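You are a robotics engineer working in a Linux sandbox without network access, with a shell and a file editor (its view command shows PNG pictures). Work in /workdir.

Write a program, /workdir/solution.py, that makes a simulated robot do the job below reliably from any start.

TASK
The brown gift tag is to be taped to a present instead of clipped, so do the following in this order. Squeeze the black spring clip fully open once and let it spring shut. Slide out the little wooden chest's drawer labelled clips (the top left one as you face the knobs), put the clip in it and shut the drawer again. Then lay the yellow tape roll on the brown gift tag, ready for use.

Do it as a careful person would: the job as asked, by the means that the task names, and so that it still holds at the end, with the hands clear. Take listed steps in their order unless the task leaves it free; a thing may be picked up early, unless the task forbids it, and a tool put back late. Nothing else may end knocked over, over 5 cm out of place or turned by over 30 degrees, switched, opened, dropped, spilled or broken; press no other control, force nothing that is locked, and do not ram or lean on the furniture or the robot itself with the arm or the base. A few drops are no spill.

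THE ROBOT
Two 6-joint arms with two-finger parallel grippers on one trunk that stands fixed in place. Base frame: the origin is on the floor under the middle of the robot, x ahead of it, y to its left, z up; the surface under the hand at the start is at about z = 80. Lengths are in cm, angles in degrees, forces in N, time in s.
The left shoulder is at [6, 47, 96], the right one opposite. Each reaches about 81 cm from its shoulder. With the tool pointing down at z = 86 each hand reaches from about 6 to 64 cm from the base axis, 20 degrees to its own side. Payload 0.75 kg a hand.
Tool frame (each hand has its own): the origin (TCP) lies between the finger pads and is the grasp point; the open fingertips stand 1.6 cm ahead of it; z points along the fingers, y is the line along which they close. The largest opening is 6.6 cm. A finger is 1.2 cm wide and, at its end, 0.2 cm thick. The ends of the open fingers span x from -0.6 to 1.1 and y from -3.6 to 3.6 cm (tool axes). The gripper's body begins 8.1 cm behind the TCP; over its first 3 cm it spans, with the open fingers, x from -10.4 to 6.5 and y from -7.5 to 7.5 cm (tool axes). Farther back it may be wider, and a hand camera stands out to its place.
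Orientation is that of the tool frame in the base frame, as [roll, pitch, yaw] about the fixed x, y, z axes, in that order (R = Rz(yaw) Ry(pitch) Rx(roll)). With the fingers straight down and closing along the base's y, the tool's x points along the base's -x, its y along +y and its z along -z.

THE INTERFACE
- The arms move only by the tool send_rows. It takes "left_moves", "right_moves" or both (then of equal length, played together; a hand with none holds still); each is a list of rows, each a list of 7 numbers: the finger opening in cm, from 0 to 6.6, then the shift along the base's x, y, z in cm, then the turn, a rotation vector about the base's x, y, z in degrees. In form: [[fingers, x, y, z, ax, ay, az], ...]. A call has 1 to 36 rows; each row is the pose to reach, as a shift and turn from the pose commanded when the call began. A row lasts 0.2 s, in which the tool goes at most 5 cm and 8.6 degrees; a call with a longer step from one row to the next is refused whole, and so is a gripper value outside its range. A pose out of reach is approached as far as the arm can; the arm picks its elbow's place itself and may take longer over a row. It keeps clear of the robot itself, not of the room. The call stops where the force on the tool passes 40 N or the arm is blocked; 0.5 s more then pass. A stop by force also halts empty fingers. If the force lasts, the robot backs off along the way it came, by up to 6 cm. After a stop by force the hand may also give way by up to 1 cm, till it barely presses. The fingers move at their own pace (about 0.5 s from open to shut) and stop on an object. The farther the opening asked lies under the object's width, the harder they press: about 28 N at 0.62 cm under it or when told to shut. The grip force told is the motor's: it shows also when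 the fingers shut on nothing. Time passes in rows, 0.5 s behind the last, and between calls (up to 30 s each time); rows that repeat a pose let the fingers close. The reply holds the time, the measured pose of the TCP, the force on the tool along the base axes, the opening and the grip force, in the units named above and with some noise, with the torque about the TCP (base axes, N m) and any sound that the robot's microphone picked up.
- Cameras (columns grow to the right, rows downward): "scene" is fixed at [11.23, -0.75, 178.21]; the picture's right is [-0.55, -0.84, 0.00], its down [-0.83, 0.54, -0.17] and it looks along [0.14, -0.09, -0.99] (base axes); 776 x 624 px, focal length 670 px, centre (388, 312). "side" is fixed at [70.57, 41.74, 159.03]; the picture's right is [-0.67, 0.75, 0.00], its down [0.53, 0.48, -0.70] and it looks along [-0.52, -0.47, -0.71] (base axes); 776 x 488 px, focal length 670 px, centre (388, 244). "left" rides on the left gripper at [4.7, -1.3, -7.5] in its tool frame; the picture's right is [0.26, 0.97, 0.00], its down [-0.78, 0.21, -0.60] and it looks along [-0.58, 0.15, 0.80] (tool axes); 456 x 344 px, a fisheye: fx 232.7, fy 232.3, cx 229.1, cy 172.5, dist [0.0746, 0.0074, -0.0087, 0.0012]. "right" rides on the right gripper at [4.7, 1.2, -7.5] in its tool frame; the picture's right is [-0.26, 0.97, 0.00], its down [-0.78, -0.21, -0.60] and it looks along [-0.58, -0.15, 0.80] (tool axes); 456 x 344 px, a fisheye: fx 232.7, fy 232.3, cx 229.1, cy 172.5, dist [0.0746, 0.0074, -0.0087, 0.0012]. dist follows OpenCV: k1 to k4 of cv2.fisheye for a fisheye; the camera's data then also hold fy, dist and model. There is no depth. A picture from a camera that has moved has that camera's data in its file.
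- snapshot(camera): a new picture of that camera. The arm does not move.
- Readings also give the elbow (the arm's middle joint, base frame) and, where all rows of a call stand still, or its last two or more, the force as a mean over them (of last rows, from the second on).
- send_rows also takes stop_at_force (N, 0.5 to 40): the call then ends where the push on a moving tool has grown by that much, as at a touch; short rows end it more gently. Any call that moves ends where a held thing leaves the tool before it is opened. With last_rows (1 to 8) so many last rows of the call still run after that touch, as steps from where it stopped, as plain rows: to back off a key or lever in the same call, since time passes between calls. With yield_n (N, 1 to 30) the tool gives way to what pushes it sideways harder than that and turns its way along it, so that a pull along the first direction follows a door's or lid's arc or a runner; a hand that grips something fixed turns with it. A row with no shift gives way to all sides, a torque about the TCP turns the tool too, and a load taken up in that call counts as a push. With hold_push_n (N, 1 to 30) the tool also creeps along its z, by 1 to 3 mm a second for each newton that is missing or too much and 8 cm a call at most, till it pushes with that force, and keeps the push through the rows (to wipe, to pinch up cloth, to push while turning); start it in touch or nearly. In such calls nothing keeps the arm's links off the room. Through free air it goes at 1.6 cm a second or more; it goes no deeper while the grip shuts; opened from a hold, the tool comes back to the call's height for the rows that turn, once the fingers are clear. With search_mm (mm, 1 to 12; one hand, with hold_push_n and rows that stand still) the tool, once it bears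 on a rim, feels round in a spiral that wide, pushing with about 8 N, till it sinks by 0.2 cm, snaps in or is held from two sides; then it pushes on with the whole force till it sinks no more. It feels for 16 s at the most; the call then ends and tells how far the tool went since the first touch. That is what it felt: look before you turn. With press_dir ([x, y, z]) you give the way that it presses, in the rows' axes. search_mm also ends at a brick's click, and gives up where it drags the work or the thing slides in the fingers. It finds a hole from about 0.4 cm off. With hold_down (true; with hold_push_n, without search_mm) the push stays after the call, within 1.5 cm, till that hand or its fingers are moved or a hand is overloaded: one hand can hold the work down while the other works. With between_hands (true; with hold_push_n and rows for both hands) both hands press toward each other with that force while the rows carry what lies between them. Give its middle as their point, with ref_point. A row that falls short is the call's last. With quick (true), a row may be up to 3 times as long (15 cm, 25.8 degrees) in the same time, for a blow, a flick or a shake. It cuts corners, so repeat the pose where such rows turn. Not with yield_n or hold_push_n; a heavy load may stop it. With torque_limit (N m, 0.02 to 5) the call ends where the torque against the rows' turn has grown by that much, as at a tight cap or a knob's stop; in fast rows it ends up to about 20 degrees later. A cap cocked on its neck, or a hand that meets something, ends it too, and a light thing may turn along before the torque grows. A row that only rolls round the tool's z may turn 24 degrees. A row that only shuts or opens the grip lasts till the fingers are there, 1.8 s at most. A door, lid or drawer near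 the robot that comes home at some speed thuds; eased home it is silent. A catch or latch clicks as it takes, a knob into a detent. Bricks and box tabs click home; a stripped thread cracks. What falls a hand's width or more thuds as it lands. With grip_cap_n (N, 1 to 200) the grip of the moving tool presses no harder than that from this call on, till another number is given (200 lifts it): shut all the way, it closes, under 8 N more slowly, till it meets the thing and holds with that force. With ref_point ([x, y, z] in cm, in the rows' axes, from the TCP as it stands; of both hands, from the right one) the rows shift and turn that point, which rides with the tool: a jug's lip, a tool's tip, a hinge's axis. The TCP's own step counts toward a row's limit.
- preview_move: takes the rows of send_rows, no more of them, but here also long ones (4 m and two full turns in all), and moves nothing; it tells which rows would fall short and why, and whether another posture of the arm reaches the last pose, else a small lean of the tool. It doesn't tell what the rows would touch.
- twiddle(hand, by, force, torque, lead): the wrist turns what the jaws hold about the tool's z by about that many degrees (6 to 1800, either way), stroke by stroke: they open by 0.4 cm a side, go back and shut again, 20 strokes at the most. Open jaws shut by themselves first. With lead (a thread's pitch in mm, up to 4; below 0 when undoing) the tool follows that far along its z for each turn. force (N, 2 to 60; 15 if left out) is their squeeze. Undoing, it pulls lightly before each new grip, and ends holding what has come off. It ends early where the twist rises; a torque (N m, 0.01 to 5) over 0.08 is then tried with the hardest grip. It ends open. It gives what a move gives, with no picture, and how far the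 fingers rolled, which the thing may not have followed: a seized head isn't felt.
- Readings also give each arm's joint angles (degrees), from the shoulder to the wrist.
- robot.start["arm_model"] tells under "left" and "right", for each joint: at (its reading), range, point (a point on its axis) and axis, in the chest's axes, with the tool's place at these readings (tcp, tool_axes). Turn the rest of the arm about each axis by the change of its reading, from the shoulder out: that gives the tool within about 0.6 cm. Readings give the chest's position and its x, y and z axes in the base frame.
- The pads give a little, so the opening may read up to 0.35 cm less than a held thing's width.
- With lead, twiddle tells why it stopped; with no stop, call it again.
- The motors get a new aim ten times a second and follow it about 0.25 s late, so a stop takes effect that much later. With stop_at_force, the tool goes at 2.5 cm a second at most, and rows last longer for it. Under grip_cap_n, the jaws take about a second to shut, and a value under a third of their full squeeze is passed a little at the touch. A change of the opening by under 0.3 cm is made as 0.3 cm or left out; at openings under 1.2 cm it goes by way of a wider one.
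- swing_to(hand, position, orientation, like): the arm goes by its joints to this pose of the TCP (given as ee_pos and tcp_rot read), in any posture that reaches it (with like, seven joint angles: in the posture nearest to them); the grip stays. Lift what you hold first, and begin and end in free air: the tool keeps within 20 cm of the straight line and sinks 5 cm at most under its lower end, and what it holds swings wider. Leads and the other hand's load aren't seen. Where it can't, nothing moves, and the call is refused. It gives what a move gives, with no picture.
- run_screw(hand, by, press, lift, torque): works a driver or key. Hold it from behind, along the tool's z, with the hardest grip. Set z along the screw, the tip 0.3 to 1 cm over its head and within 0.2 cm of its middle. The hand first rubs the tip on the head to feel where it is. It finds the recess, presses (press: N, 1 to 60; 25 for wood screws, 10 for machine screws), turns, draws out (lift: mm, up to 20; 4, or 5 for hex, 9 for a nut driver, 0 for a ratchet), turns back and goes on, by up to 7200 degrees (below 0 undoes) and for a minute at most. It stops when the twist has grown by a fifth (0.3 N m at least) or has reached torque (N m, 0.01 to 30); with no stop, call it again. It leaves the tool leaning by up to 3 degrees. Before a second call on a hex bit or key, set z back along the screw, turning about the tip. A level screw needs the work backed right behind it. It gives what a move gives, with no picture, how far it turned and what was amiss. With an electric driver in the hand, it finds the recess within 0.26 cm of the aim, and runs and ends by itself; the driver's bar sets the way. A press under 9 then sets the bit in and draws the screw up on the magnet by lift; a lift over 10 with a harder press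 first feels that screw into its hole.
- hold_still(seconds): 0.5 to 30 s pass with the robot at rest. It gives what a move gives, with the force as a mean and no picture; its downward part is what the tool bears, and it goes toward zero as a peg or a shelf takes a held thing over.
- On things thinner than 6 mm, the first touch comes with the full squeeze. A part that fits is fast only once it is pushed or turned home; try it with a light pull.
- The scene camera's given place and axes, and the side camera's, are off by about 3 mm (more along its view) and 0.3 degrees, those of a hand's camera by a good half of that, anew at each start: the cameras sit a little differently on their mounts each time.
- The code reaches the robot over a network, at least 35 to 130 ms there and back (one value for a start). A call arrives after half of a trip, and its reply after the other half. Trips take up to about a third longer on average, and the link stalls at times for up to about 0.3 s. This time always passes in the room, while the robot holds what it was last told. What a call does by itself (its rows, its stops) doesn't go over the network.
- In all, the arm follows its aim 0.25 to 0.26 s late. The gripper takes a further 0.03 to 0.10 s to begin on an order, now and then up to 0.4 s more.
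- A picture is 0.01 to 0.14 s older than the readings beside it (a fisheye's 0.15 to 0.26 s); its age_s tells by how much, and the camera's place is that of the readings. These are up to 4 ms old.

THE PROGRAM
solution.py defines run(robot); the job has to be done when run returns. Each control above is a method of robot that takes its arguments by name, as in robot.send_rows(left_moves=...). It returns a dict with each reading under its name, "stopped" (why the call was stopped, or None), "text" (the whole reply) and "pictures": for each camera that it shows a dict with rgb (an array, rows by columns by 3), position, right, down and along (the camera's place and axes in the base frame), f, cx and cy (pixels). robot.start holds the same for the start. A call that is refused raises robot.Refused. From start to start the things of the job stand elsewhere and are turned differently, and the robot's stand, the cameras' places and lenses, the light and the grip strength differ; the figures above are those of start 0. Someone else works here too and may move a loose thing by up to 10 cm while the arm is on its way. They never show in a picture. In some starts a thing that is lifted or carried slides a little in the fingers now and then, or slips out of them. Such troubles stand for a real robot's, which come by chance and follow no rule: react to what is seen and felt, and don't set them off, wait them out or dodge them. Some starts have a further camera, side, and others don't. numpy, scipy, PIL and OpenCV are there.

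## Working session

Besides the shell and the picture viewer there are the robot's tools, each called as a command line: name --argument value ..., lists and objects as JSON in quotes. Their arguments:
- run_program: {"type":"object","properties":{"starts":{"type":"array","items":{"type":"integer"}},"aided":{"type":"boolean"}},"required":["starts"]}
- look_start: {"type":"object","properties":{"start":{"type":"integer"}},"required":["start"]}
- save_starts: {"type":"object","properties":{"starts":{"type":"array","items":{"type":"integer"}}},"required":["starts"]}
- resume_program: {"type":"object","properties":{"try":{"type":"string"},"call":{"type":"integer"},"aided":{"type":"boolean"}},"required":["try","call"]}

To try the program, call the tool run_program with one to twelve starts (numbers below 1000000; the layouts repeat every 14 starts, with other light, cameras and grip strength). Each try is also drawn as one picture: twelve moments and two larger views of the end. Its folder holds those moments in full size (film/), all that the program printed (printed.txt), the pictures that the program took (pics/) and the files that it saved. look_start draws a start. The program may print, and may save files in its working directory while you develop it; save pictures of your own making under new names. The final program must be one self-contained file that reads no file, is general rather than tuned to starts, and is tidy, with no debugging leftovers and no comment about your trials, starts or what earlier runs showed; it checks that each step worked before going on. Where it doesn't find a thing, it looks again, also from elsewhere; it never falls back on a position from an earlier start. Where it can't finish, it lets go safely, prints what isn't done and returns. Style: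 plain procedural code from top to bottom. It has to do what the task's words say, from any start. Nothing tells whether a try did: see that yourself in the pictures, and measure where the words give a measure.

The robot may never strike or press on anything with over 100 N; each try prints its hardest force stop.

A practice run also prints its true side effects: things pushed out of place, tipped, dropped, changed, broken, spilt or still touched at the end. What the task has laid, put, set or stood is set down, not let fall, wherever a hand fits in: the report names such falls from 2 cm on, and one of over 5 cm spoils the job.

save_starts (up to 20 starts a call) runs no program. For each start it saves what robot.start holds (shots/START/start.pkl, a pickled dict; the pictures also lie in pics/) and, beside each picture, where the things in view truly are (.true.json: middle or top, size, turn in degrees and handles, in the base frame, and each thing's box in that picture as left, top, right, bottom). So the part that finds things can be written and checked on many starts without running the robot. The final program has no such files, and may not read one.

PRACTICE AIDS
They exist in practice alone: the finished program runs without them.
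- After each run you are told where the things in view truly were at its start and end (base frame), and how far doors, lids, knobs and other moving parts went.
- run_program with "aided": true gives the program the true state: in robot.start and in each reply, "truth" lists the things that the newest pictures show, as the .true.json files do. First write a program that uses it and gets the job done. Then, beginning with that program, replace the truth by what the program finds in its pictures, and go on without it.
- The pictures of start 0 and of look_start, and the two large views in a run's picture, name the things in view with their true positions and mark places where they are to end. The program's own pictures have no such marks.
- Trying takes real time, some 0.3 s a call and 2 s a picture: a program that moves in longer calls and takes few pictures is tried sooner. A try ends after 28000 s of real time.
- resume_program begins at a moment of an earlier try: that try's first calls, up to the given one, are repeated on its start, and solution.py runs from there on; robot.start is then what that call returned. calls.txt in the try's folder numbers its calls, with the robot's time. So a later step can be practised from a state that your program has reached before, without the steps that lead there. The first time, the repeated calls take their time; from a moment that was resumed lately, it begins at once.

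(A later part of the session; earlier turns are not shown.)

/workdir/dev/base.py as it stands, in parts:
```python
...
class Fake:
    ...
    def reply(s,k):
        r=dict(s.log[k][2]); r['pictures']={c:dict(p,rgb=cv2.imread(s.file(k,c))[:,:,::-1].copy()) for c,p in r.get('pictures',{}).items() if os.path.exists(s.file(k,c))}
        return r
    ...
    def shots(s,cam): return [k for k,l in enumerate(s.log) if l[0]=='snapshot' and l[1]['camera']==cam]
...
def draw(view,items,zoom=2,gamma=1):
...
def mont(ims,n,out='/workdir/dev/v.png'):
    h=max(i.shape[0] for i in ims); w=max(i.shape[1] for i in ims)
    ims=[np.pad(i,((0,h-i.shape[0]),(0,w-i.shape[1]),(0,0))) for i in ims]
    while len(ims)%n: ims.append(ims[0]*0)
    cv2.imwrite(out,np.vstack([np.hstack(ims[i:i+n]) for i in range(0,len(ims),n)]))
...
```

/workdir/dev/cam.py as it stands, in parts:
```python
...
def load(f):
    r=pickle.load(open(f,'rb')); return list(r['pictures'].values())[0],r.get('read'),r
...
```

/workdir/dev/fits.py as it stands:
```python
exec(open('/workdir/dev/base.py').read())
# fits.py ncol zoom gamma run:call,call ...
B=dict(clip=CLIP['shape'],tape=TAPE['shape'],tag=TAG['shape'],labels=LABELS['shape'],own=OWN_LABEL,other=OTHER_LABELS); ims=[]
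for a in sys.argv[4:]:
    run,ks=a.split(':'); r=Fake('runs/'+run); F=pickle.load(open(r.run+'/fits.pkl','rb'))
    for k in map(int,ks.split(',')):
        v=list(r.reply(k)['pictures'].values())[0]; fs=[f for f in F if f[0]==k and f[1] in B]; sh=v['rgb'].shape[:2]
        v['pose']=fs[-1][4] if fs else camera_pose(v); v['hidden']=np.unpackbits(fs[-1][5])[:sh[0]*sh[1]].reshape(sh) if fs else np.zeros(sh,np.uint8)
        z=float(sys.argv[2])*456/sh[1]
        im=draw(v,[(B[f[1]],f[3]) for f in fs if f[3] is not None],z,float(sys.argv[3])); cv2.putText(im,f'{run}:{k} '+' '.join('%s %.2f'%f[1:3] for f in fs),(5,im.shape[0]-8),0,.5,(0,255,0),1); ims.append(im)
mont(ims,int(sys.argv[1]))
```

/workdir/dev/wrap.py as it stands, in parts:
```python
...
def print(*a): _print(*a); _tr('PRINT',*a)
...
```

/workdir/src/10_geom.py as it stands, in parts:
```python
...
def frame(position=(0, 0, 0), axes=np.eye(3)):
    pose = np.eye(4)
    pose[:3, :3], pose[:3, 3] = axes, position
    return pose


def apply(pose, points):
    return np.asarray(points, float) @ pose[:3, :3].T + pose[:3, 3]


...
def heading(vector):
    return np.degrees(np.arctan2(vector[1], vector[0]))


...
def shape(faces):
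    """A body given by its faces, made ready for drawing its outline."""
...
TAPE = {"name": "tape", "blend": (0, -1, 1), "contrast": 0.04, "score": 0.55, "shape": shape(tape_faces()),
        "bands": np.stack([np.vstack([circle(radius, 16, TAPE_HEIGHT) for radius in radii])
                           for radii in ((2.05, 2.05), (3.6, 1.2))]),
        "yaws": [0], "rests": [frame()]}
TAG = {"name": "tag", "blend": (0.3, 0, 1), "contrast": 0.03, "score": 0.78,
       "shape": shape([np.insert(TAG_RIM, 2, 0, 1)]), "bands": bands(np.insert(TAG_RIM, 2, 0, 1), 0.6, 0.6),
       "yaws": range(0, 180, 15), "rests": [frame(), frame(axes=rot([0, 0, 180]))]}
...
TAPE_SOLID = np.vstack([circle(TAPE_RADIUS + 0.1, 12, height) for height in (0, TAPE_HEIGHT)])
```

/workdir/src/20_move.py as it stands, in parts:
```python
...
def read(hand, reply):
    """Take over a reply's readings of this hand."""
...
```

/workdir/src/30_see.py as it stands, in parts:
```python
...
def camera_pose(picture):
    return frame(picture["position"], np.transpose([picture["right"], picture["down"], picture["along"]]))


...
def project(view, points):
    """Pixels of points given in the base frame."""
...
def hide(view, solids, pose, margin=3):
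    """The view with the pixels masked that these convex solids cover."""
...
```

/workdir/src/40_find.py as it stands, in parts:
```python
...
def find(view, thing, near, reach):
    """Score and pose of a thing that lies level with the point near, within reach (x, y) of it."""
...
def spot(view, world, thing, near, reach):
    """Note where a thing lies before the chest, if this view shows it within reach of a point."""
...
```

```bash
cd /workdir; cut -c1-190 runs/012_start34/trace.txt | sed 's/  */ /g' | sed -n 1,200p
```

```text
 1 go travel left to [ 28. 42. 108.] calls 1 miss [-0.21 0.12 0.36 -0.5 0.5 0. ]
 2 go travel right to [ 29. -4. 103.] calls 1 miss [-0.22 -0.2 -0.44 -0.78 0.4 0.99]
 3 fit look_round fingers 0.98 [ 0.11 -0.03 -0.34 -0.06 0.01 0.12]
 4 fit look_round labels 1.00 [55.03 -0.28 90.56 -1.82 0.43 -0.31]
 5 go travel right to [ 41.95 -19.33 97.2 ] calls 1 miss [ 0.07 -0.26 0.15 -0.12 -0.18 -0.1 ]
 6 fit look_round labels 1.00 [55.21 0.25 91.23 -0.02 0.14 -0.71]
 7 go travel right to [ 40.99 -24.11 97.2 ] calls 1 miss [0.05 0.19 0.18 0.28 1.68 0.3 ]
 8 fit look_round labels 1.00 [55.02 0.59 91.19 0.04 0.31 -0.22]
 9 go travel right to [ 40.09 -15.96 95.2 ] calls 1 miss [-0.19 0.23 0.1 1.01 -0.57 1.09]
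 10 fit look_round labels 1.00 [55.19 0.61 91.17 -0.02 0.16 -0.25]
 10 chest [55.14 0.61 91.2 0. 0. -0.16] [ 0. 0.12 -0.27 -1.09 -0.81 1.71]
 11 go travel right to [ 28. -42. 108.] calls 1 miss [ 0.09 -0.47 0.62 -0.66 0.32 -1.72]
 12 go travel left to [ 29. 4. 103.] calls 1 miss [-0.73 -0.23 -0.92 0.57 0.04 -2.15]
 13 fit look_round fingers 0.96 [-0.07 -0.17 0.03 -0.07 -0. 0.23]
 14 fit look_round labels 0.99 [54.25 -0.51 91.68 -1.31 -0.66 -0.6 ]
 15 go travel left to [41.73 -1.15 97.2 ] calls 1 miss [-0.2 0.38 -0.58 0.3 0.21 -0.11]
 16 fit look_round labels 1.00 [54.66 1.07 91.07 0.13 -0.09 0.67]
 17 go travel left to [40.63 3.89 97.2 ] calls 1 miss [ 0.26 -0.59 0.2 -0.13 0.67 -0.4 ]
 18 fit look_round labels 1.00 [54.45 0.98 91.03 0.13 0.21 0.45]
 19 go travel left to [39.77 -4.18 95.2 ] calls 1 miss [-0.06 0.12 0.09 -0.4 -0.45 -0.24]
 20 fit look_round labels 1.00 [54.73 0.91 91.17 -0.07 -0.11 0.29]
 20 chest [54.73 0.91 91.2 0. 0. 0.3 ] [-0.79 -0.22 0.04 1.27 0.66 -1.64]
 21 go travel left to [ 28. 42. 108.] calls 1 miss [ 0.26 0.17 1.24 -0.72 -0.37 -0.29]
 21 go travel right to [ 28. -42. 108.] calls 0 miss [-0.01 -0.32 0.59 -0.65 0.31 -1.29]
 22 fit squeeze_clip clip 1.00 [34.12 15.75 80.16 0.23 0.52 -0.31]
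 22 fit squeeze_clip tape 0.97 [ 29.14 -11.97 80.01 -0.47 -1.04 -98.45]
 24 go travel left to [31.4 15.76 91.09] calls 2 miss [-0.05 -0.02 -0.1 -0.23 0.05 -0.08]
 25 fit squeeze_clip clip 0.99 [34.18 16.11 79.79 -0.55 0.03 0.16]
 26 go travel left to [32.5 16.1 84.8] calls 1 miss [ 0.02 -0.05 0.09 0.13 -0.07 -0. ]
 27 fit squeeze_clip clip 0.98 [34.1 16.13 79.9 -0.05 -0.09 0.36]
 29 go close_in left to [32.76 16.12 82.94] calls 2 miss [-0.02 0.09 -0.2 0.05 0.18 0.04]
 30 move close_in left to [32.94 16.12 81.96] miss [ 0.03 -0.12 0.08 -0.02 -0.14 0.34] F [-4.3, 6.8, 5.0]
 31 grip lift left 0 14 -> 3.12 12.5 [('spring clip jaw', -0.0), ('clips drawer', 0.0)]
 32 move lift left to [32.96 15.93 85.53] miss [-0.06 -0.02 -0.33 0.22 0.39 -0.45] F [-0.1, 1.0, -10.3]
 33 STOPPED ['squeeze_clip', 'pinch_held_clip', 'travel', 'go', 'move', 'send'] stopped in row 6 (left hand): the held thing left the tool; the commanded pose is now the measured one
 33 PRINT While squeezing the clip: the clip slipped out of the left hand.
 34 grip free_hands left 0.7 200 -> 0.6 0.0 [('spring clip jaw', -0.0), ('clips drawer', 0.0)]
 35 move free_hands left to [33.88 15.05 92.85] miss [-0.13 -0.12 -0.34 0.03 0.61 0.01] F [0.4, -1.7, -11.1]
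 36 grip free_hands left 6.6 200 -> 6.6 0.2 [('spring clip jaw', -0.0), ('clips drawer', 0.0)]
 37 go travel left to [ 28. 42. 108.] calls 1 miss [ 0.25 -0.34 0.41 -0.81 -0.35 -0.75]
 37 go travel right to [ 28. -42. 108.] calls 0 miss [-0.01 -0.32 0.59 -0.65 0.31 -1.29]
 38 fit squeeze_clip clip 1.00 [33.48 13.04 80.02 0.08 -0.14 0.55]
 38 fit squeeze_clip tape 0.97 [ 29.14 -11.98 80. -0.59 -0.97 -96.23]
 40 go travel left to [30.75 13.01 90.96] calls 2 miss [ 0.04 -0.14 -0.02 -0.17 0.07 -0.17]
 41 fit squeeze_clip clip 1.00 [33.66 13.45 79.58 -0.2 -0.09 1.22]
 42 go travel left to [31.97 13.41 84.61] calls 1 miss [ 0.05 -0.09 0.08 -0.2 -0.16 -0.16]
 43 fit squeeze_clip clip 0.94 [33.46 13.43 79.87 -0.36 0.45 1.23]
 44 go close_in left to [32.12 13.4 82.94] calls 1 miss [-0.07 -0.02 -0.05 0.01 0.11 0.21]
 45 move close_in left to [32.29 13.4 81.95] miss [ 0.08 0.09 0.11 0.22 -0.2 0.17] F [1.8, -3.1, 6.6]
 46 grip lift left 0 14 -> 3.15 12.4 [('spring clip jaw', -0.0), ('clips drawer', 0.0)]
 47 move lift left to [32.41 13.48 85.44] miss [-0.05 0.13 -0.31 0.34 0.19 -0.02] F [0.4, 1.4, -10.5]
 49 go travel left to [34.67 7.5 87.42] calls 2 miss [-0.05 -0.05 -0.02 -0.29 -0.09 0.23]
 51 go travel right to [40.4 0.57 92.94] calls 2 miss [-0. 0.14 -0.09 0.13 0.29 0.17]
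 52 fit squeeze_clip clip 0.89 [ 35.73 6.1 86.16 -44.18 -0.49 0.07]
 53 grip pinch_held_clip right 4.5 200 -> 4.5 0.0 [('spring clip jaw', -0.0), ('clips drawer', 0.0)]
 54 go travel right to [39.01 4.28 89.2 ] calls 1 miss [-0.18 -0.14 -0.12 -0.27 0.16 0.19]
 55 fit squeeze_clip clip 0.90 [ 35.67 6.25 85.94 -44.68 -1.26 0.64]
 57 go travel right to [38.3 6.15 87.26] calls 2 miss [ 0.05 -0.04 0. -0.23 -0.06 -0.25]
 58 fit squeeze_clip clip 0.79 [ 35.71 6.19 85.93 -46.7 -2.31 -1.28]
 59 go pinch_held_clip right to [38.3 6.08 87.33] calls 1 miss [ 0.01 0.1 -0.28 -0.11 0.15 0.06]
 60 grip pinch right 2.6 200 -> 2.6 0.4 [('spring clip jaw', -0.0), ('clips drawer', 0.0)]
 61 grip pinch right 0 200 -> 0.75 32.7 [('spring clip jaw', 28.0), ('clips drawer', 0.0)]
 62 grip pinch right 4.5 200 -> 4.45 0.0 [('spring clip jaw', -0.0), ('clips drawer', 0.0)]
 63 move pinch_held_clip right to [40.07 1.05 93.12] miss [ 0.25 0.18 -0. 0.32 0.37 -0.2 ] F [19.8, 20.0, -3.3]
 64 grip pinch_held_clip right 6.6 200 -> 6.55 0.1 [('spring clip jaw', -0.0), ('clips drawer', 0.0)]
 65 go travel right to [ 28. -42. 108.] calls 1 miss [ 0.17 -0.33 1.21 0.07 -1.36 -0.3 ]
 67 go travel left to [31.88 13.46 84.9 ] calls 2 miss [-0.16 0.08 0. 0.26 0.18 -0.02]
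 68 go lower left to [32.23 13.47 82.93] calls 1 miss [-0.12 -0.02 0.05 -0.11 -0.08 -0.34]
 69 move lower left to [32.41 13.48 81.94] miss [ 0.01 0.09 0.06 0.01 -0.1 0.2 ] F [-1.3, -1.1, 8.9]
 69 go lower left to [32.41 13.48 81.94] calls 0 miss [ 0.01 0.09 0.06 0.01 -0.1 0.2 ]
 70 grip lower left 4.62 200 -> 4.63 0.0 [('spring clip jaw', -0.0), ('clips drawer', 0.0)]
 71 move lower left to [31.2 13.54 88.88] miss [ 0.12 0.09 -0.48 0.43 0.26 0.11] F [0.9, 0.3, -9.9]
 72 grip lower left 6.6 200 -> 6.6 0.1 [('spring clip jaw', -0.0), ('clips drawer', 0.0)]
 74 go travel left to [48.02 0.87 98.2 ] calls 2 miss [ 0.13 -0.01 -0.24 0.33 0.12 0.38]
 75 fit open_drawer other 1.00 [54.71 0.92 91.22 0.07 -0.02 0.42]
 75 fit open_drawer own 1.00 [54.71 0.93 91.2 0.04 -0.04 0.45]
 75 drawer out -0.01 [54.71 0.93 91.2 ]
 76 go travel left to [52.24 0.92 93.96] calls 1 miss [-0.17 -0.1 0.27 0.2 -0.22 0.04]
 77 fit open_drawer other 0.86 [54.73 0.98 91.14 -0.24 -0.73 0.12]
 77 fit open_drawer own 0.99 [54.93 0.98 91.18 -0.15 -0.88 0.15]
 77 drawer out -0.20 [54.73 0.97 91.17]
 78 grip slide_drawer left 3.8 200 -> 3.8 0.0 [('spring clip jaw', -0.0), ('clips drawer', 0.0)]
 79 go slide_drawer left to [53.87 0.97 92.52] calls 1 miss [-0.1 -0.08 0.14 0.24 -0.13 -0.1 ]
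 80 move slide_drawer left to [54.58 0.97 91.81] miss [-0.04 0.25 -0.03 0.29 -0.03 -0.01] F [-18.7, 22.5, 0.3]
 81 grip slide_drawer left 0 20 -> 1.33 19.0 [('spring clip jaw', -0.0), ('clips drawer', 0.05)]
 82 move slide_drawer left to [49.43 0.95 91.68] miss [-0.2 0.01 -0.01 -0.35 -0.5 -0.17] F [13.1, -21.3, -2.5]
 83 move slide_drawer left to [45.93 0.93 91.68] miss [ 0.15 -0.01 -0. 0.53 -0.08 0.12] F [13.6, -24.7, -3.7]
 84 move slide_drawer left to [44.43 0.92 91.68] miss [-0.08 0.01 -0.01 0.2 0.29 -0.2 ] F [12.2, -24.9, -3.0]
 85 grip slide_drawer left 3.8 200 -> 3.82 0.1 [('spring clip jaw', -0.0), ('clips drawer', 10.3)]
 86 move slide_drawer left to [40.18 0.96 95.97] miss [ 0.27 0.26 0.07 -0.06 -0.24 0.19] F [10.1, -21.3, -2.5]
 87 grip slide_drawer left 6.6 200 -> 6.6 0.1 [('spring clip jaw', -0.0), ('clips drawer', 10.3)]
 88 fit open_drawer other 0.75 [54.77 0.95 91.17 -0.04 -0.17 0.29]
 88 fit open_drawer own 1.00 [44.52 0.93 91.12 -0.04 -0.24 0.31]
 88 drawer out 10.25 [54.77 0.98 91.16]
 89 go travel left to [ 28. 42. 108.] calls 1 miss [-0.2 -0.37 0.8 -0.76 -0.93 0.53]
 89 go travel right to [ 28. -42. 108.] calls 0 miss [ 0.17 -0.33 1.21 0.07 -1.36 -0.3 ]
 90 fit clip_in_drawer clip 0.51 [ 55.9 4.71 90.33 -45.1 -160.18 -5.99]
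 91 fit clip_in_drawer clip 0.59 [ 50.49 6.02 90.55 -1.13 -165.7 -0.94]
 91 EMPTY drawer says False
 93 go travel left to [31.85 13.48 91.01] calls 2 miss [ 0.02 -0.1 -0.02 -0.18 0.07 0.14]
 94 fit stow_clip clip 1.00 [33.56 13.59 79.71 -0.5 -0.08 0.68]
 95 go travel left to [32.98 13.58 84.88] calls 1 miss [-0.15 -0.11 0.1 -0.04 -0.04 0.3 ]
 96 fit stow_clip clip 1.00 [33.47 13.57 79.89 -0.44 -0.01 0.7 ]
 99 go close_in left to [33.23 13.57 83.09] calls 3 miss [ 0.06 -0.01 -0.03 -0.04 0.22 0.33]
100 move close_in left to [33.41 13.57 82.1 ] miss [ 0.01 -0.02 0.05 -0.11 -0.31 0.14] F [1.1, 1.1, 4.4]
101 grip lift left 0 14 -> 3.17 13.1 [('spring clip jaw', -0.0), ('clips drawer', 10.3)]
102 move lift left to [33.33 13.57 85.45] miss [ 0.03 -0.12 -0.21 0.34 0.19 0.17] F [-0.5, 2.9, -9.8]
102 in drawer [51.77 0.09 91.78] [ 0.34 -0.24 -0.91] room 0.10019695841894549
103 go travel left to [ 33.35 13.44 102. ] calls 1 miss [ 0.24 -0.3 -0.08 -0.46 0.12 -0.46]
104 go travel left to [ 49.03 2.04 102. ] calls 1 miss [-0.01 -0.06 -0.02 0.03 -0.16 0.18]
105 go travel left to [49.03 2.04 99.04] calls 1 miss [-0.06 -0.03 -0.54 0.59 0.63 0.16]
106 go travel left to [50.74 0.82 94.5 ] calls 1 miss [-0.11 0.09 0.44 -0.29 -0.19 -0.39]
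107 go lower left to [51.43 0.33 92.68] calls 1 miss [-0.07 -0.11 -0.18 -0.13 0.13 0.09]
108 move lower left to [51.77 0.09 91.78] miss [ 0.08 0.05 0.02 -0.21 0.02 0.26] F [-22.3, 23.8, -3.3]
108 go lower left to [51.77 0.09 91.78] calls 0 miss [ 0.08 0.05 0.02 -0.21 0.02 0.26]
109 grip lower left 3.77 200 -> 3.77 0.0 [('spring clip jaw', -0.0), ('clips drawer', 10.3)]
110 move lower left to [49.45 1.82 97.97] miss [ 0.3 0.02 -0.14 0.31 -0.16 -0.28] F [22.8, -24.5, 2.8]
111 grip lower left 6.6 200 -> 6.58 0.1 [('spring clip jaw', -0.0), ('clips drawer', 10.3)]
112 go travel left to [ 28. 42. 108.] calls 1 miss [-0.33 -0.12 0.78 -0.86 -1.55 0.04]
112 go travel right to [ 28. -42. 108.] calls 0 miss [ 0.17 -0.33 1.21 0.07 -1.36 -0.3 ]
113 fit stow_clip clip 1.00 [52.23 -1.04 89.44 0.02 0.12 3.14]
116 go travel left to [37.8 0.89 98.16] calls 3 miss [ 0.06 -0.04 0.27 -0.4 -0.38 0.19]
117 fit shut_drawer other 0.95 [54.72 0.93 91.2 -0.1 -0.2 0.34]
117 fit shut_drawer own 1.00 [44.61 0.9 91.11 -0.05 -0.29 0.34]
117 drawer out 10.11 [54.72 0.96 91.16]
118 go travel left to [42.14 0.89 93.91] calls 1 miss [-0.3 0.21 0.26 -0.15 0.06 0.04]
119 fit shut_drawer other 0.72 [54.93 0.9 91.1 -0.12 -0.48 0.03]
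119 fit shut_drawer own 0.99 [44.55 0.95 91.13 -0.11 -0.57 0.07]
119 drawer out 10.37 [54.93 0.96 91.24]
120 grip slide_drawer left 3.8 200 -> 3.77 0.1 [('spring clip jaw', -0.0), ('clips drawer', 10.3)]
121 go slide_drawer left to [43.49 0.9 92.58] calls 1 miss [-0.1 0.07 -0.12 0.24 0.05 -0.11]
122 move slide_drawer left to [44.2 0.9 91.87] miss [ 0.01 0.01 0.06 0.15 0.05 -0.08] F [-10.5, 18.0, 1.2]
123 grip slide_drawer left 0 20 -> 1.48 19.4 [('spring clip jaw', -0.0), ('clips drawer', 10.15)]
124 move slide_drawer left to [50.11 0.94 91.93] miss [-0.03 -0.02 0.03 -0.19 0.15 -0.2 ] F [-15.5, 23.6, 0.7]
125 move slide_drawer left to [53.61 0.96 91.93] miss [ 0.08 -0.01 0.02 -0.05 0.11 0.08] F [-17.5, 25.9, 0.8]
126 STOPPED ['shut_drawer', 'slide_drawer', 'move', 'send'] stopped in row 18 (left hand): the force on the tool passed its limit at 40 N (the readings are from after the stop); the commande
126 move slide_drawer left to [55.11 0.97 91.93] miss [-0.41 -0.04 -0.1 0.28 -0.06 0.28] F [11.2, -17.7, 5.3]
127 grip slide_drawer left 3.8 200 -> 3.77 0.1 [('spring clip jaw', -0.0), ('clips drawer', -0.0)]
128 move slide_drawer left to [50.42 0.86 95.99] miss [ 0.34 -0.13 -0.53 0.34 0.03 -0.01] F [19.9, -26.2, -2.2]
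129 grip slide_drawer left 6.6 200 -> 6.58 0.1 [('spring clip jaw', -0.0), ('clips drawer', -0.0)]
130 fit shut_drawer other 1.00 [54.72 0.93 91.18 -0.08 -0.2 0.37]
130 fit shut_drawer own 1.00 [54.8 0.93 91.18 -0.05 -0.27 0.39]
130 drawer out -0.08 [54.72 0.93 91.18]
131 go travel left to [ 28. 42. 108.] calls 1 miss [-0.22 -0.07 1.43 -0.97 -0.85 0.8 ]
131 go travel right to [ 28. -42. 108.] calls 0 miss [ 0.17 -0.33 1.21 0.07 -1.36 -0.3 ]
132 fit lay_tape tape 0.97 [ 29.15 -11.96 80.04 -0.44 -1.02 -98.37]
132 fit lay_tape tag 1.00 [34.16 15.78 80.45 -0.4 0.13 89.78]
134 go travel left to [26.32 -9.14 90.46] calls 2 miss [-0.12 0.07 -0.15 0.18 0.08 -0.02]
135 fit lay_tape tape 0.85 [ 29.39 -11.59 79.96 0.07 0.29 -37.02]
136 go travel left to [ 28.36 -10.56 84.94] calls 1 miss [-0.17 0.09 -0.13 0.15 0.04 -0.33]
137 fit lay_tape tape 0.83 [ 29.4 -11.56 79.93 -0.37 -0.16 -38.41]
138 go close_in left to [ 28.97 -11.13 83.1 ] calls 1 miss [-0.03 0.14 -0.02 0.08 0.1 -0.06]
139 move close_in left to [ 29.27 -11.43 82.2 ] miss [-0.01 -0.07 0.05 -0.12 0.15 0.06] F [-8.7, 23.6, 3.5]
140 grip lift left 0 14 -> 4.6 12.1 [('spring clip jaw', -0.0), ('clips drawer', -0.0)]
141 move lift left to [ 29.43 -11.63 85.77] miss [ 0.09 0.1 -0.57 0.87 0.05 0.39] F [1.9, -4.1, -9.1]
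143 go travel left to [34.21 15.72 88.8 ] calls 2 miss [ 0.05 0.04 0.37 -0.24 -0.26 -0.1 ]
144 fit lay_tape tape 0.89 [ 34.37 15.72 86.67 -0.65 -1.42 -15.99]
144 fit lay_tape tag 1.00 [34.09 16.07 79.97 -0.26 0.17 90.28]
145 go travel left to [32.84 16.65 85.22] calls 1 miss [-0.09 0.15 0.07 0.1 0.35 0.01]
147 go lower left to [33.61 16.28 83.41] calls 2 miss [-0.04 -0.08 -0.1 -0.08 0.02 -0.58]
148 move lower left to [33.99 16.09 82.51] miss [-0.15 0.09 0.08 -0.15 0.02 0. ] F [-7.7, 8.8, 6.0]
148 go lower left to [33.99 16.09 82.51] calls 0 miss [-0.15 0.09 0.08 -0.15 0.02 0. ]
149 grip lower left 6.1 200 -> 6.08 0.1 [('spring clip jaw', -0.0), ('clips drawer', -0.0)]
150 move lower left to [31.12 17.5 88.91] miss [ 0.74 -0.28 0.22 -0.07 -0.41 0.44] F [9.8, -11.6, -7.4]
151 grip lower left 6.6 200 -> 6.58 0.1 [('spring clip jaw', -0.0), ('clips drawer', -0.0)]
152 go travel left to [ 28. 42. 108.] calls 1 miss [ 0.84 0.55 0.51 2.55 -0.21 3.1 ]
152 go travel right to [ 28. -42. 108.] calls 0 miss [ 0.17 -0.33 1.21 0.07 -1.36 -0.3 ]
153 fit lay_tape tape 0.95 [ 33.84 15.91 80.54 -0.14 0.13 -58.91]
153 fit lay_tape tag 1.00 [34.16 15.78 80.45 -0.43 0.24 89.69]
153 go travel left to [ 28. 42. 108.] calls 0 miss [ 0.84 0.55 0.51 2.55 -0.21 3.1 ]
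153 go travel right to [ 28. -42. 108.] calls 0 miss [ 0.17 -0.33 1.21 0.07 -1.36 -0.3 ]
153 PRINT The job is done.
```

```bash
cd /workdir; for s in 39 45 40 44 46; do echo == $s; awk '/fit shut_drawer other/{f=1} /fit lay_tape/{f=0} f' runs/012_start$s/trace.txt | cut -c1-190 | sed 's/  */ /g' | grep -E "drawer out|grip slide_drawer left (0|3.8)|move slide" ; done; sed -n '/^136/,$p' runs/012_start39/trace.txt | cut -c1-150 | sed 's/  */ /g' | head -30; python dev/fits.py 3 1 1 012_start39:138,139,140,143,146
```

```text
== 39
100 drawer out 10.16 [49.65 0.98 91.2 ]
102 drawer out 10.32 [49.78 1.02 91.26]
103 grip slide_drawer left 3.8 200 -> 3.76 0.0 [('spring clip jaw', -0.0), ('clips drawer', 10.2)]
106 move slide_drawer left to [39.11 0.9 91.9 ] miss [ 0.1 -0.01 0.14 -0.53 -0.5 0.01] F [-6.2, 15.0, 1.3]
107 grip slide_drawer left 0 20 -> 1.52 18.7 [('spring clip jaw', -0.0), ('clips drawer', 10.16)]
108 move slide_drawer left to [44.85 0.96 91.91] miss [-0.26 0.05 0.04 -0.15 0.19 -0.31] F [-10.4, 18.1, 1.2]
109 move slide_drawer left to [48.35 1. 91.91] miss [ 0.18 0.08 0.02 -0.13 -0.26 -0.07] F [-12.4, 20.3, 2.0]
110 move slide_drawer left to [49.85 1.01 91.91] miss [-0.39 0.04 0.01 0.2 0.42 0.31] F [-20.6, 27.7, 3.1]
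111 grip slide_drawer left 3.8 200 -> 3.83 0.2 [('spring clip jaw', -0.0), ('clips drawer', -0.0)]
112 move slide_drawer left to [45.45 1.06 95.72] miss [ 0.22 -0.22 0.16 -0.22 -0.34 -0.25] F [12.9, -23.2, -1.7]
114 drawer out -0.08 [49.58 1.03 91.24]
== 45
 97 drawer out 9.68 [49.69 5.49 91.23]
 99 drawer out 9.74 [49.74 5.54 91.19]
100 grip slide_drawer left 3.8 200 -> 3.74 0.0 [('spring clip jaw', -0.0), ('clips drawer', 9.72)]
103 move slide_drawer left to [39.65 5.58 91.82] miss [ 0.09 -0.11 0.2 -0.34 -0.21 -0.02] F [-4.5, 6.0, 3.4]
104 grip slide_drawer left 0 20 -> 1.51 19.1 [('spring clip jaw', -0.0), ('clips drawer', 9.63)]
105 move slide_drawer left to [44.92 5.49 91.96] miss [-0.26 0.04 0. 0.18 -0.05 -0.56] F [-10.7, 14.4, 2.2]
106 move slide_drawer left to [48.42 5.48 91.96] miss [ 0.05 0.1 0.01 0.1 0.08 -0.11] F [-10.0, 12.8, 3.2]
107 move slide_drawer left to [49.92 5.47 91.96] miss [-0.31 0.03 -0.06 -0.16 0.44 0.16] F [-15.6, 20.7, 1.5]
108 grip slide_drawer left 3.8 200 -> 3.83 0.4 [('spring clip jaw', -0.0), ('clips drawer', -0.0)]
109 move slide_drawer left to [45.52 5.33 95.75] miss [ 0.14 -0.05 0.15 0.07 -0.14 -0.05] F [11.6, -17.4, -2.0]
111 drawer out -0.02 [49.73 5.54 91.16]
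== 40
 99 drawer out 10.14 [54.72 5.94 91.14]
101 drawer out 10.21 [54.84 5.98 91.17]
102 grip slide_drawer left 3.8 200 -> 3.76 0.0 [('spring clip jaw', -0.0), ('clips drawer', 10.26)]
104 move slide_drawer left to [44.28 5.93 91.81] miss [-0.07 0.09 -0.18 0.29 -0.09 -0.35] F [-8.1, 10.6, 2.5]
105 grip slide_drawer left 0 20 -> 1.47 19.4 [('spring clip jaw', -0.0), ('clips drawer', 10.23)]
106 move slide_drawer left to [49.9 5.94 91.68] miss [-0.13 0.03 -0.01 0.16 0.29 0.12] F [-11.7, 14.0, 1.1]
107 move slide_drawer left to [53.4 5.96 91.68] miss [-0.04 0.07 -0.02 -0.24 -0.16 0.11] F [-12.0, 13.0, 4.5]
108 move slide_drawer left to [54.9 5.96 91.68] miss [-0.03 0.05 -0.16 0.01 0.09 -0.13] F [-19.2, 19.6, 2.2]
109 grip slide_drawer left 3.8 200 -> 3.8 0.0 [('spring clip jaw', -0.0), ('clips drawer', -0.0)]
110 move slide_drawer left to [50.64 5.92 95.67] miss [ 0.17 0.11 -0.36 0.65 -0.16 -0.06] F [13.7, -17.7, -3.5]
112 drawer out -0.01 [54.91 6. 91.12]
== 44
102 drawer out 10.27 [55.3 5.55 91.19]
104 drawer out 10.29 [55.37 5.59 91.17]
105 grip slide_drawer left 3.8 200 -> 3.76 0.0 [('spring clip jaw', -0.0), ('clips drawer', 10.31)]
107 move slide_drawer left to [44.73 5.65 91.8 ] miss [ 0.06 -0.04 0.03 -0.31 -0.04 -0.01] F [-10.8, 15.5, 1.9]
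108 grip slide_drawer left 0 20 -> 1.51 18.7 [('spring clip jaw', -0.0), ('clips drawer', 10.19)]
109 move slide_drawer left to [50.57 5.55 91.89] miss [-0.25 0.1 -0.03 0.4 0.15 -0.18] F [-12.6, 17.8, 3.2]
110 move slide_drawer left to [54.07 5.53 91.89] miss [ 0.11 0.21 -0.06 -0.15 -0.07 -0.13] F [-15.9, 18.9, 2.6]
111 move slide_drawer left to [55.57 5.52 91.89] miss [-0.09 0.15 -0.31 0.45 0.67 0.3 ] F [-12.5, 12.3, 6.5]
112 grip slide_drawer left 3.8 200 -> 3.83 0.1 [('spring clip jaw', -0.0), ('clips drawer', -0.0)]
113 move slide_drawer left to [51.24 5.7 95.86] miss [ 0.2 -0.52 -0.13 -0.55 -0.36 -0.28] F [16.6, -19.6, -1.5]
115 drawer out 0.02 [55.43 5.65 91.1 ]
== 46
101 drawer out 10.45 [49.25 5.99 91.23]
103 drawer out 10.48 [49.29 6.04 91.2 ]
104 grip slide_drawer left 3.8 200 -> 3.76 0.0 [('spring clip jaw', -0.0), ('clips drawer', 10.5)]
107 move slide_drawer left to [38.45 6.07 91.84] miss [-0.17 -0.05 0.21 -0.66 -0.07 0.15] F [-3.1, 4.9, 3.4]
108 grip slide_drawer left 0 20 -> 1.51 22.2 [('spring clip jaw', -0.0), ('clips drawer', 10.4)]
109 move slide_drawer left to [44.17 6.03 92.01] miss [-0.05 0.02 0.07 0.37 -0.04 -0.31] F [-9.8, 13.7, 3.8]
110 move slide_drawer left to [47.67 6.02 92.01] miss [-0.04 0.02 0.09 0.08 -0.12 -0.22] F [-10.6, 14.3, 4.3]
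111 move slide_drawer left to [49.17 6.01 92.01] miss [-0.25 -0.01 0.04 -0.1 0.33 0.29] F [-21.5, 22.8, 6.3]
112 grip slide_drawer left 3.8 200 -> 3.81 0.1 [('spring clip jaw', -0.0), ('clips drawer', -0.0)]
113 move slide_drawer left to [44.67 6.06 96.33] miss [ 0.35 -0.04 -0.64 0.16 0.24 -0.03] F [11.2, -15.9, -2.9]
115 drawer out -0.01 [49.33 5.96 91.28]
136 grip lower left 6.6 200 -> 6.6 0.2 [('spring clip jaw', -0.0), ('clips drawer', -0.0)]
137 go travel left to [ 28. 42. 108.] calls 1 miss [ 0.22 0.19 0.41 -0.51 0.07 0.43]
137 go travel right to [ 28. -42. 108.] calls 0 miss [-0.13 0.26 0.44 1.27 -0.84 0.83]
138 fit lay_tape tape 0.91 [28.31 17.46 79.89 0.24 -0.74 69.4 ]
138 fit lay_tape tag 0.77 [ 29.33 15.47 80.06 1.02 1.31 -179.79]
138 PRINT While laying the tape on the tag: the tape does not lie on the tag.
138 go travel left to [ 28. 42. 108.] calls 0 miss [ 0.22 0.19 0.41 -0.51 0.07 0.43]
138 go travel right to [ 28. -42. 108.] calls 0 miss [-0.13 0.26 0.44 1.27 -0.84 0.83]
139 fit lay_tape tape 0.91 [28.32 17.46 79.89 0.22 -0.73 71.84]
139 fit lay_tape tag 0.78 [50. 24.06 80.35 -2.65 -2.28 90.18]
140 fit lay_tape tag 0.62 [37.96 11.41 80.03 -0.41 -1.46 -2.8 ]
141 go travel left to [25. 22. 99.] calls 1 miss [-0.43 0.11 -0.11 0.5 -0.12 -0.27]
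143 go travel left to [ 28. 42. 108.] calls 1 miss [ 0.47 0.25 0.25 -0.33 -0.24 0.16]
143 fit lay_tape tag 0.77 [ 29.29 15.8 80.43 0.62 -0.83 -99.37]
144 go travel right to [ 25. -22. 99.] calls 1 miss [-0.31 -0.28 -0.15 -0.86 0.33 0. ]
146 go travel right to [ 28. -42. 108.] calls 1 miss [ 0.23 -0.09 0.17 0.17 -0.8 0.08]
146 fit lay_tape tag 0.68 [48.83 -1.76 79.77 -1.4 0.89 88.16]
147 go travel left to [24. 6. 99.] calls 1 miss [-0.99 0.04 -0.81 0.74 -0.02 -0.42]
149 go travel left to [ 28. 42. 108.] calls 1 miss [ 0.29 0.18 0.76 -0.64 -0.94 0.13]
149 fit lay_tape tag 0.89 [28.93 16.02 80.12 -0.27 -0.67 90.4 ]
151 go travel left to [26.32 18.61 90.81] calls 2 miss [-0.03 -0.04 -0.14 -0.03 0.24 -0.33]
152 fit lay_tape tape 0.96 [ 28.93 16.24 80.08 -0.85 -1.48 -25.64]
153 go travel left to [28.28 16.61 85.21] calls 1 miss [-0.17 0.21 -0.09 0.22 0.03 -0.05]
154 fit lay_tape tape 0.93 [ 28.91 16.27 80.03 -0.49 -1.66 -20.73]
155 go close_in left to [28.71 16.39 83.22] calls 1 miss [-0.07 -0.09 -0.11 -0.54 0.09 0.1 ]
156 move close_in left to [28.94 16.26 82.26] miss [-0.06 0.08 -0.12 0.34 -0.03 -0.14] F [-6.2, 11.5, 4.6]
157 grip lift left 0 14 -> 4.55 13.2 [('spring clip jaw', -0.0), ('clips drawer', -0.0)]
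158 move lift left to [28.95 16.19 85.69] miss [ 0.03 -0.01 0.06 -0.21 0.28 -0.2 ] F [-1.3, -1.4, -9.8]
159 go travel left to [28.98 15.94 88.35] calls 1 miss [ 0.1 -0.07 -0. 0.36 -0.76 0.28]
160 fit lay_tape tape 0.90 [29.18 15.89 86.08 -0.03 -2.99 -7.74]Traceback (most recent call last):
  File "/workdir/dev/fits.py", line 7, in <module>
    v=list(r.reply(k)['pictures'].values())[0]; fs=[f for f in F if f[0]==k and f[1] in B]; sh=v['rgb'].shape[:2]
      ~~~~~~~~~~~~~~~~~~~~~~~~~~~~~~~~~~~~~^^^
IndexError: list index out of range
```

View /workdir/dev/v.png

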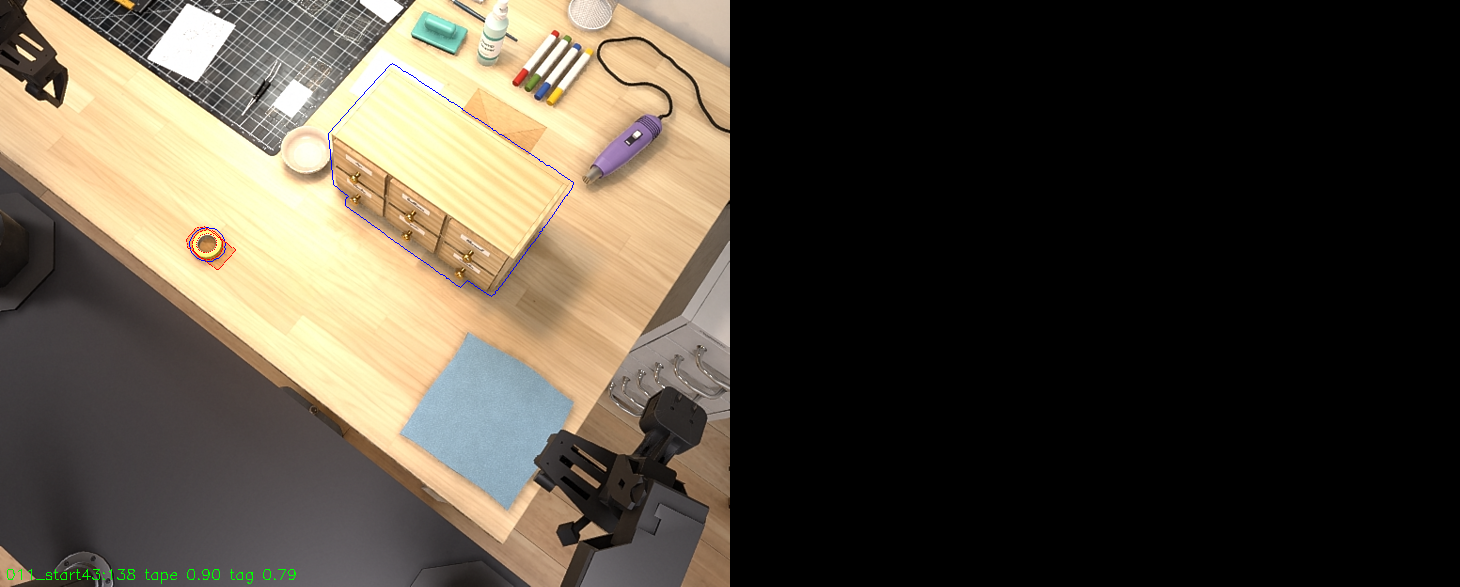

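```bash
cd /workdir; cat dev/fits.py; python dev/fits.py 2 1 1 012_start39:138,140,142,148; python - <<'E'
from PIL import Image
import glob
print(sorted(glob.glob('runs/012_start39/pics/*.png'))[-14:])
E
```

```text
exec(open('/workdir/dev/base.py').read())
# fits.py ncol zoom gamma run:call,call ...
B=dict(clip=CLIP['shape'],tape=TAPE['shape'],tag=TAG['shape'],labels=LABELS['shape'],own=OWN_LABEL,other=OTHER_LABELS); ims=[]
for a in sys.argv[4:]:
    run,ks=a.split(':'); r=Fake('runs/'+run); F=pickle.load(open(r.run+'/fits.pkl','rb'))
    for k in map(int,ks.split(',')):
        v=list(r.reply(k)['pictures'].values())[0]; fs=[f for f in F if f[0]==k and f[1] in B]; sh=v['rgb'].shape[:2]
        v['pose']=fs[-1][4] if fs else camera_pose(v); v['hidden']=np.unpackbits(fs[-1][5])[:sh[0]*sh[1]].reshape(sh) if fs else np.zeros(sh,np.uint8)
        z=float(sys.argv[2])*456/sh[1]
        im=draw(v,[(B[f[1]],f[3]) for f in fs if f[3] is not None],z,float(sys.argv[3])); cv2.putText(im,f'{run}:{k} '+' '.join('%s %.2f'%f[1:3] for f in fs),(5,im.shape[0]-8),0,.5,(0,255,0),1); ims.append(im)
mont(ims,int(sys.argv[1]))
['runs/012_start39/pics/142_scene.png', 'runs/012_start39/pics/145_left.png', 'runs/012_start39/pics/149_left.png', 'runs/012_start39/pics/156_left.png', 'runs/012_start39/pics/167_scene.png', 'runs/012_start39/pics/168_scene.png', 'runs/012_start39/pics/169_side.png', 'runs/012_start39/pics/171_left.png', 'runs/012_start39/pics/174_right.png', 'runs/012_start39/pics/178_left.png', 'runs/012_start39/pics/183_left.png', 'runs/012_start39/pics/185_left.png', 'runs/012_start39/pics/191_left.png', 'runs/012_start39/pics/201_scene.png']
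```

```bash
cd /workdir; cat dev/base.py; python - <<'E'
import pickle
L=pickle.load(open('runs/012_start39/log.pkl','rb'))
for i in range(136,152): print(i,L[i][0],list(L[i][2]['pictures']))
E
```

```text
import glob,pickle,sys,os,time
for f in sorted(glob.glob('/workdir/src/*.py')): exec(compile(open(f).read(),f,'exec'))
from scipy.optimize import least_squares
np.set_printoptions(precision=2,suppress=True,linewidth=170)
class Fake:
    def __init__(s,run):
        s.run=run; s.log=pickle.load(open(run+'/log.pkl','rb')); s.start=s.reply(0); s.k=0
    def file(s,k,c):
        if k==0: return f'{s.run}/pics/000_{c}.png'
        fs=[f for f in sorted(glob.glob(f'{s.run}/pics/*_{c}.png'),key=lambda f:int(os.path.basename(f).split('_')[0])) if '/000_' not in f]
        ks=s.shots(c); return fs[len(fs)-len(ks)+ks.index(k)]
    def reply(s,k):
        r=dict(s.log[k][2]); r['pictures']={c:dict(p,rgb=cv2.imread(s.file(k,c))[:,:,::-1].copy()) for c,p in r.get('pictures',{}).items() if os.path.exists(s.file(k,c))}
        return r
    def snapshot(s,camera): return s.reply(s.k)
    def last(s,k):
        while 'left_ee_pos' not in s.log[k][2]: k-=1
        return s.log[k][2]
    def shots(s,cam): return [k for k,l in enumerate(s.log) if l[0]=='snapshot' and l[1]['camera']==cam]
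    def truth(s,k=0): return {t['name']:t for t in s.log[k][2]['truth']}
def draw(view,items,zoom=2,gamma=1):
    im=cv2.resize((255*(view['rgb'][:,:,::-1]/255.)**gamma).astype(np.uint8),None,fx=zoom,fy=zoom,interpolation=cv2.INTER_CUBIC)
    c=cv2.findContours(cv2.resize(view['hidden'].astype(np.uint8),None,fx=zoom,fy=zoom),cv2.RETR_LIST,cv2.CHAIN_APPROX_NONE)[0]
    cv2.drawContours(im,c,-1,(255,0,0),1)
    for faces,pose in items:
        try: p=outline(view,faces,pose)[0]
        except Exception as e: continue
        for u in (project(view,apply(pose,p))+.5)*zoom-.5: cv2.circle(im,tuple(np.int32(np.round(u))),1 if zoom>1 else 0,(0,0,255),-1)
    return im
def mont(ims,n,out='/workdir/dev/v.png'):
    h=max(i.shape[0] for i in ims); w=max(i.shape[1] for i in ims)
    ims=[np.pad(i,((0,h-i.shape[0]),(0,w-i.shape[1]),(0,0))) for i in ims]
    while len(ims)%n: ims.append(ims[0]*0)
    cv2.imwrite(out,np.vstack([np.hstack(ims[i:i+n]) for i in range(0,len(ims),n)]))
def scatter(pts,xr,yr,w=250,h=230):
    im=np.full((h,w,3),255,np.uint8); f=lambda x,y:(int((x-xr[0])/(xr[1]-xr[0])*w),int(h-(y-yr[0])/(yr[1]-yr[0])*h))
    for y in range(int(np.ceil(yr[0])),int(yr[1])+1): cv2.line(im,f(xr[0],y),f(xr[1],y),(0,0,0) if y==0 else (210,210,210))
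    for x in range(int(np.ceil(xr[0])),int(xr[1])+1): cv2.line(im,f(x,yr[0]),f(x,yr[1]),(0,0,0) if x==0 else (210,210,210))
    C=[(0,0,255),(0,160,0),(255,0,0),(200,200,0),(255,0,255),(0,0,0)]
    for x,y,c in pts: cv2.circle(im,f(x,y),2,C[c%6],-1)
    return np.pad(im,((2,2),(2,2),(0,0)))
136 send_rows []
137 send_rows []
138 snapshot ['scene']
139 snapshot ['scene']
140 snapshot ['side']
141 send_rows []
142 snapshot ['left']
143 send_rows []
144 send_rows []
145 snapshot ['right']
146 send_rows []
147 send_rows []
148 snapshot ['left']
149 send_rows []
150 send_rows []
151 send_rows []
```

```bash
cd /workdir; python - <<'E'
exec(open('/workdir/dev/base.py').read())
r=Fake('runs/012_start39'); F=pickle.load(open(r.run+'/fits.pkl','rb'))
ims=[]
for k,kf in ((138,138),(140,140),(142,143),(148,149)):
    v=list(r.reply(k)['pictures'].values())[0]; f=[f for f in F if f[0]==kf and f[1]=='tag'][0]; sh=v['rgb'].shape[:2]
    v['pose']=f[4]; v['hidden']=np.unpackbits(f[5])[:sh[0]*sh[1]].reshape(sh)
    c=project(v,np.array([29,16,80.])).astype(int); R=50 if k<141 else 90; z=360/(2*R)
    im=draw(v,[(TAG['shape'],f[3])],z); raw=cv2.resize(v['rgb'][:,:,::-1],None,fx=z,fy=z,interpolation=cv2.INTER_CUBIC)
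    x0,y0=np.maximum(0,((c-R)*z).astype(int)); ims+= [raw[y0:y0+360,x0:x0+360],im[y0:y0+360,x0:x0+360]]
mont(ims,4)
E
```

```text
(no output)
```

View /workdir/dev/v.png

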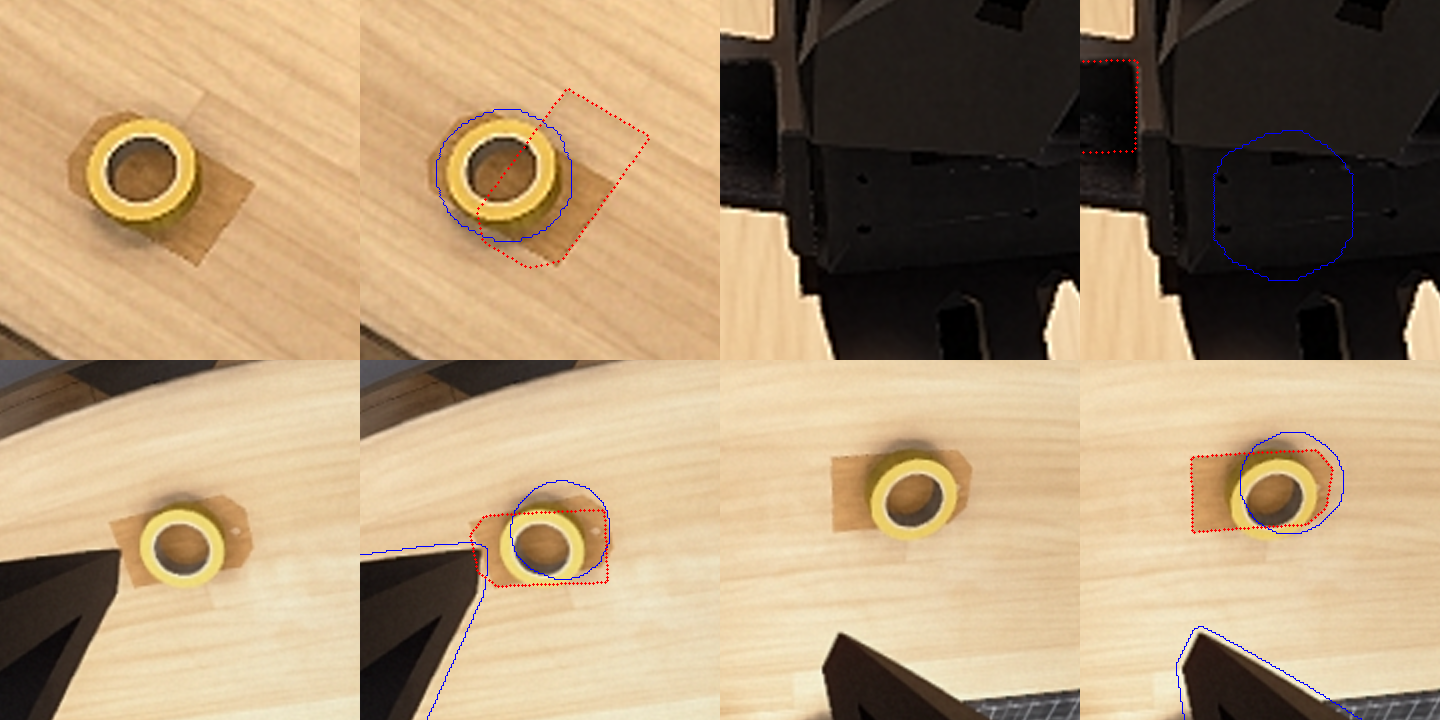

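```bash
cd /workdir; cat > dev/t_on.py <<'E'
exec(open('/workdir/dev/base.py').read())
for run in sorted(glob.glob('runs/009_*')+glob.glob('runs/01[0-2]_*')):
    try: r=Fake(run); F=pickle.load(open(run+'/fits.pkl','rb'))
    except Exception as e: print(run,e); continue
    ks=r.shots('scene'); k=ks[-1]
    tags=[f for f in F if f[1]=='tag' and f[0]<k and r.log[f[0]][0]=='snapshot' and r.log[f[0]][1]['camera']=='left']
    if not tags: continue
    tag=tags[-1][3]; chest=[f for f in F if f[1]=='labels'][-1][3]
    out=[]
    for kk in (k,ks[0]):
        v=r.reply(kk)['pictures']['scene']; v['pose']=camera_pose(v); v['hidden']=np.zeros(v['rgb'].shape[:2],bool)
        w=dict(chest=chest,out=0)
        if not spot(v,w,TAPE,tag[:3,3] if kk==k else [36,-8],[12,12] if kk==k else [16,14]): out.append('no tape'); continue
        v=hide(v,[TAPE_SOLID],w['tape'],2)
        near=tag[:3,3] if kk==k else w['tape'][:3,3]
        s,p=find(v,dict(TAG,yaws=[heading(tag[:3,0])],rests=[frame()]),[near[0],near[1],80],[3,3])
        out.append('%.2f %s'%(s,None if p is None else (apply(inv(p),w['tape'][:3,3])[:2],round(heading(p[:3,0])))))
    print(run,*out,sep='  |  ')
E
python dev/t_on.py
```

```text
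runs/010_start32  |  no tape  |  0.51 (array([ 1.58, -0.62]), 1)
runs/010_start33  |  no tape  |  0.55 (array([-0.59, -0.11]), 8)
runs/010_start34  |  1.00 (array([-0.03,  0.02]), 90)  |  0.46 (array([-0.05,  0.2 ]), 86)
runs/011_start40  |  1.00 (array([0.06, 0.04]), 90)  |  0.53 (array([-2.59, -2.3 ]), 89)
runs/011_start41  |  1.00 (array([ 0.  , -0.05]), 90)  |  0.41 (array([-1.29, -0.32]), 97)
runs/011_start42  |  1.00 (array([0.03, 0.19]), 90)  |  0.64 (array([1.58, 1.29]), 89)
runs/011_start43  |  0.79 (array([ 0.13, -0.  ]), 90)  |  0.56 (array([-1.58, -1.23]), 91)
runs/011_start44  |  1.00 (array([ 0.19, -0.02]), 90)  |  0.38 (array([0.05, 0.01]), 93)
runs/011_start48  |  1.00 (array([0.03, 0.11]), 90)  |  0.45 (array([-1.68, -1.24]), 92)
runs/012_start34  |  1.00 (array([0.13, 0.32]), 90)  |  0.43 (array([0.5 , 0.01]), 91)
runs/012_start39  |  0.85 (array([0.14, 0.08]), 90)  |  0.65 (array([-0.89, -1.89]), 90)
runs/012_start40  |  1.00 (array([-0.03,  0.04]), 90)  |  0.57 (array([-1.17, -2.31]), 91)
runs/012_start44  |  1.00 (array([0.19, 0.09]), 90)  |  0.39 (array([0.06, 0.04]), 93)
runs/012_start45  |  1.00 (array([0.29, 0.13]), 91)  |  0.61 (array([ 2.55, -1.82]), 91)
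runs/012_start46  |  0.79 (array([0.17, 1.  ]), 89)  |  0.49 (array([1.29, 1.17]), 94)
```

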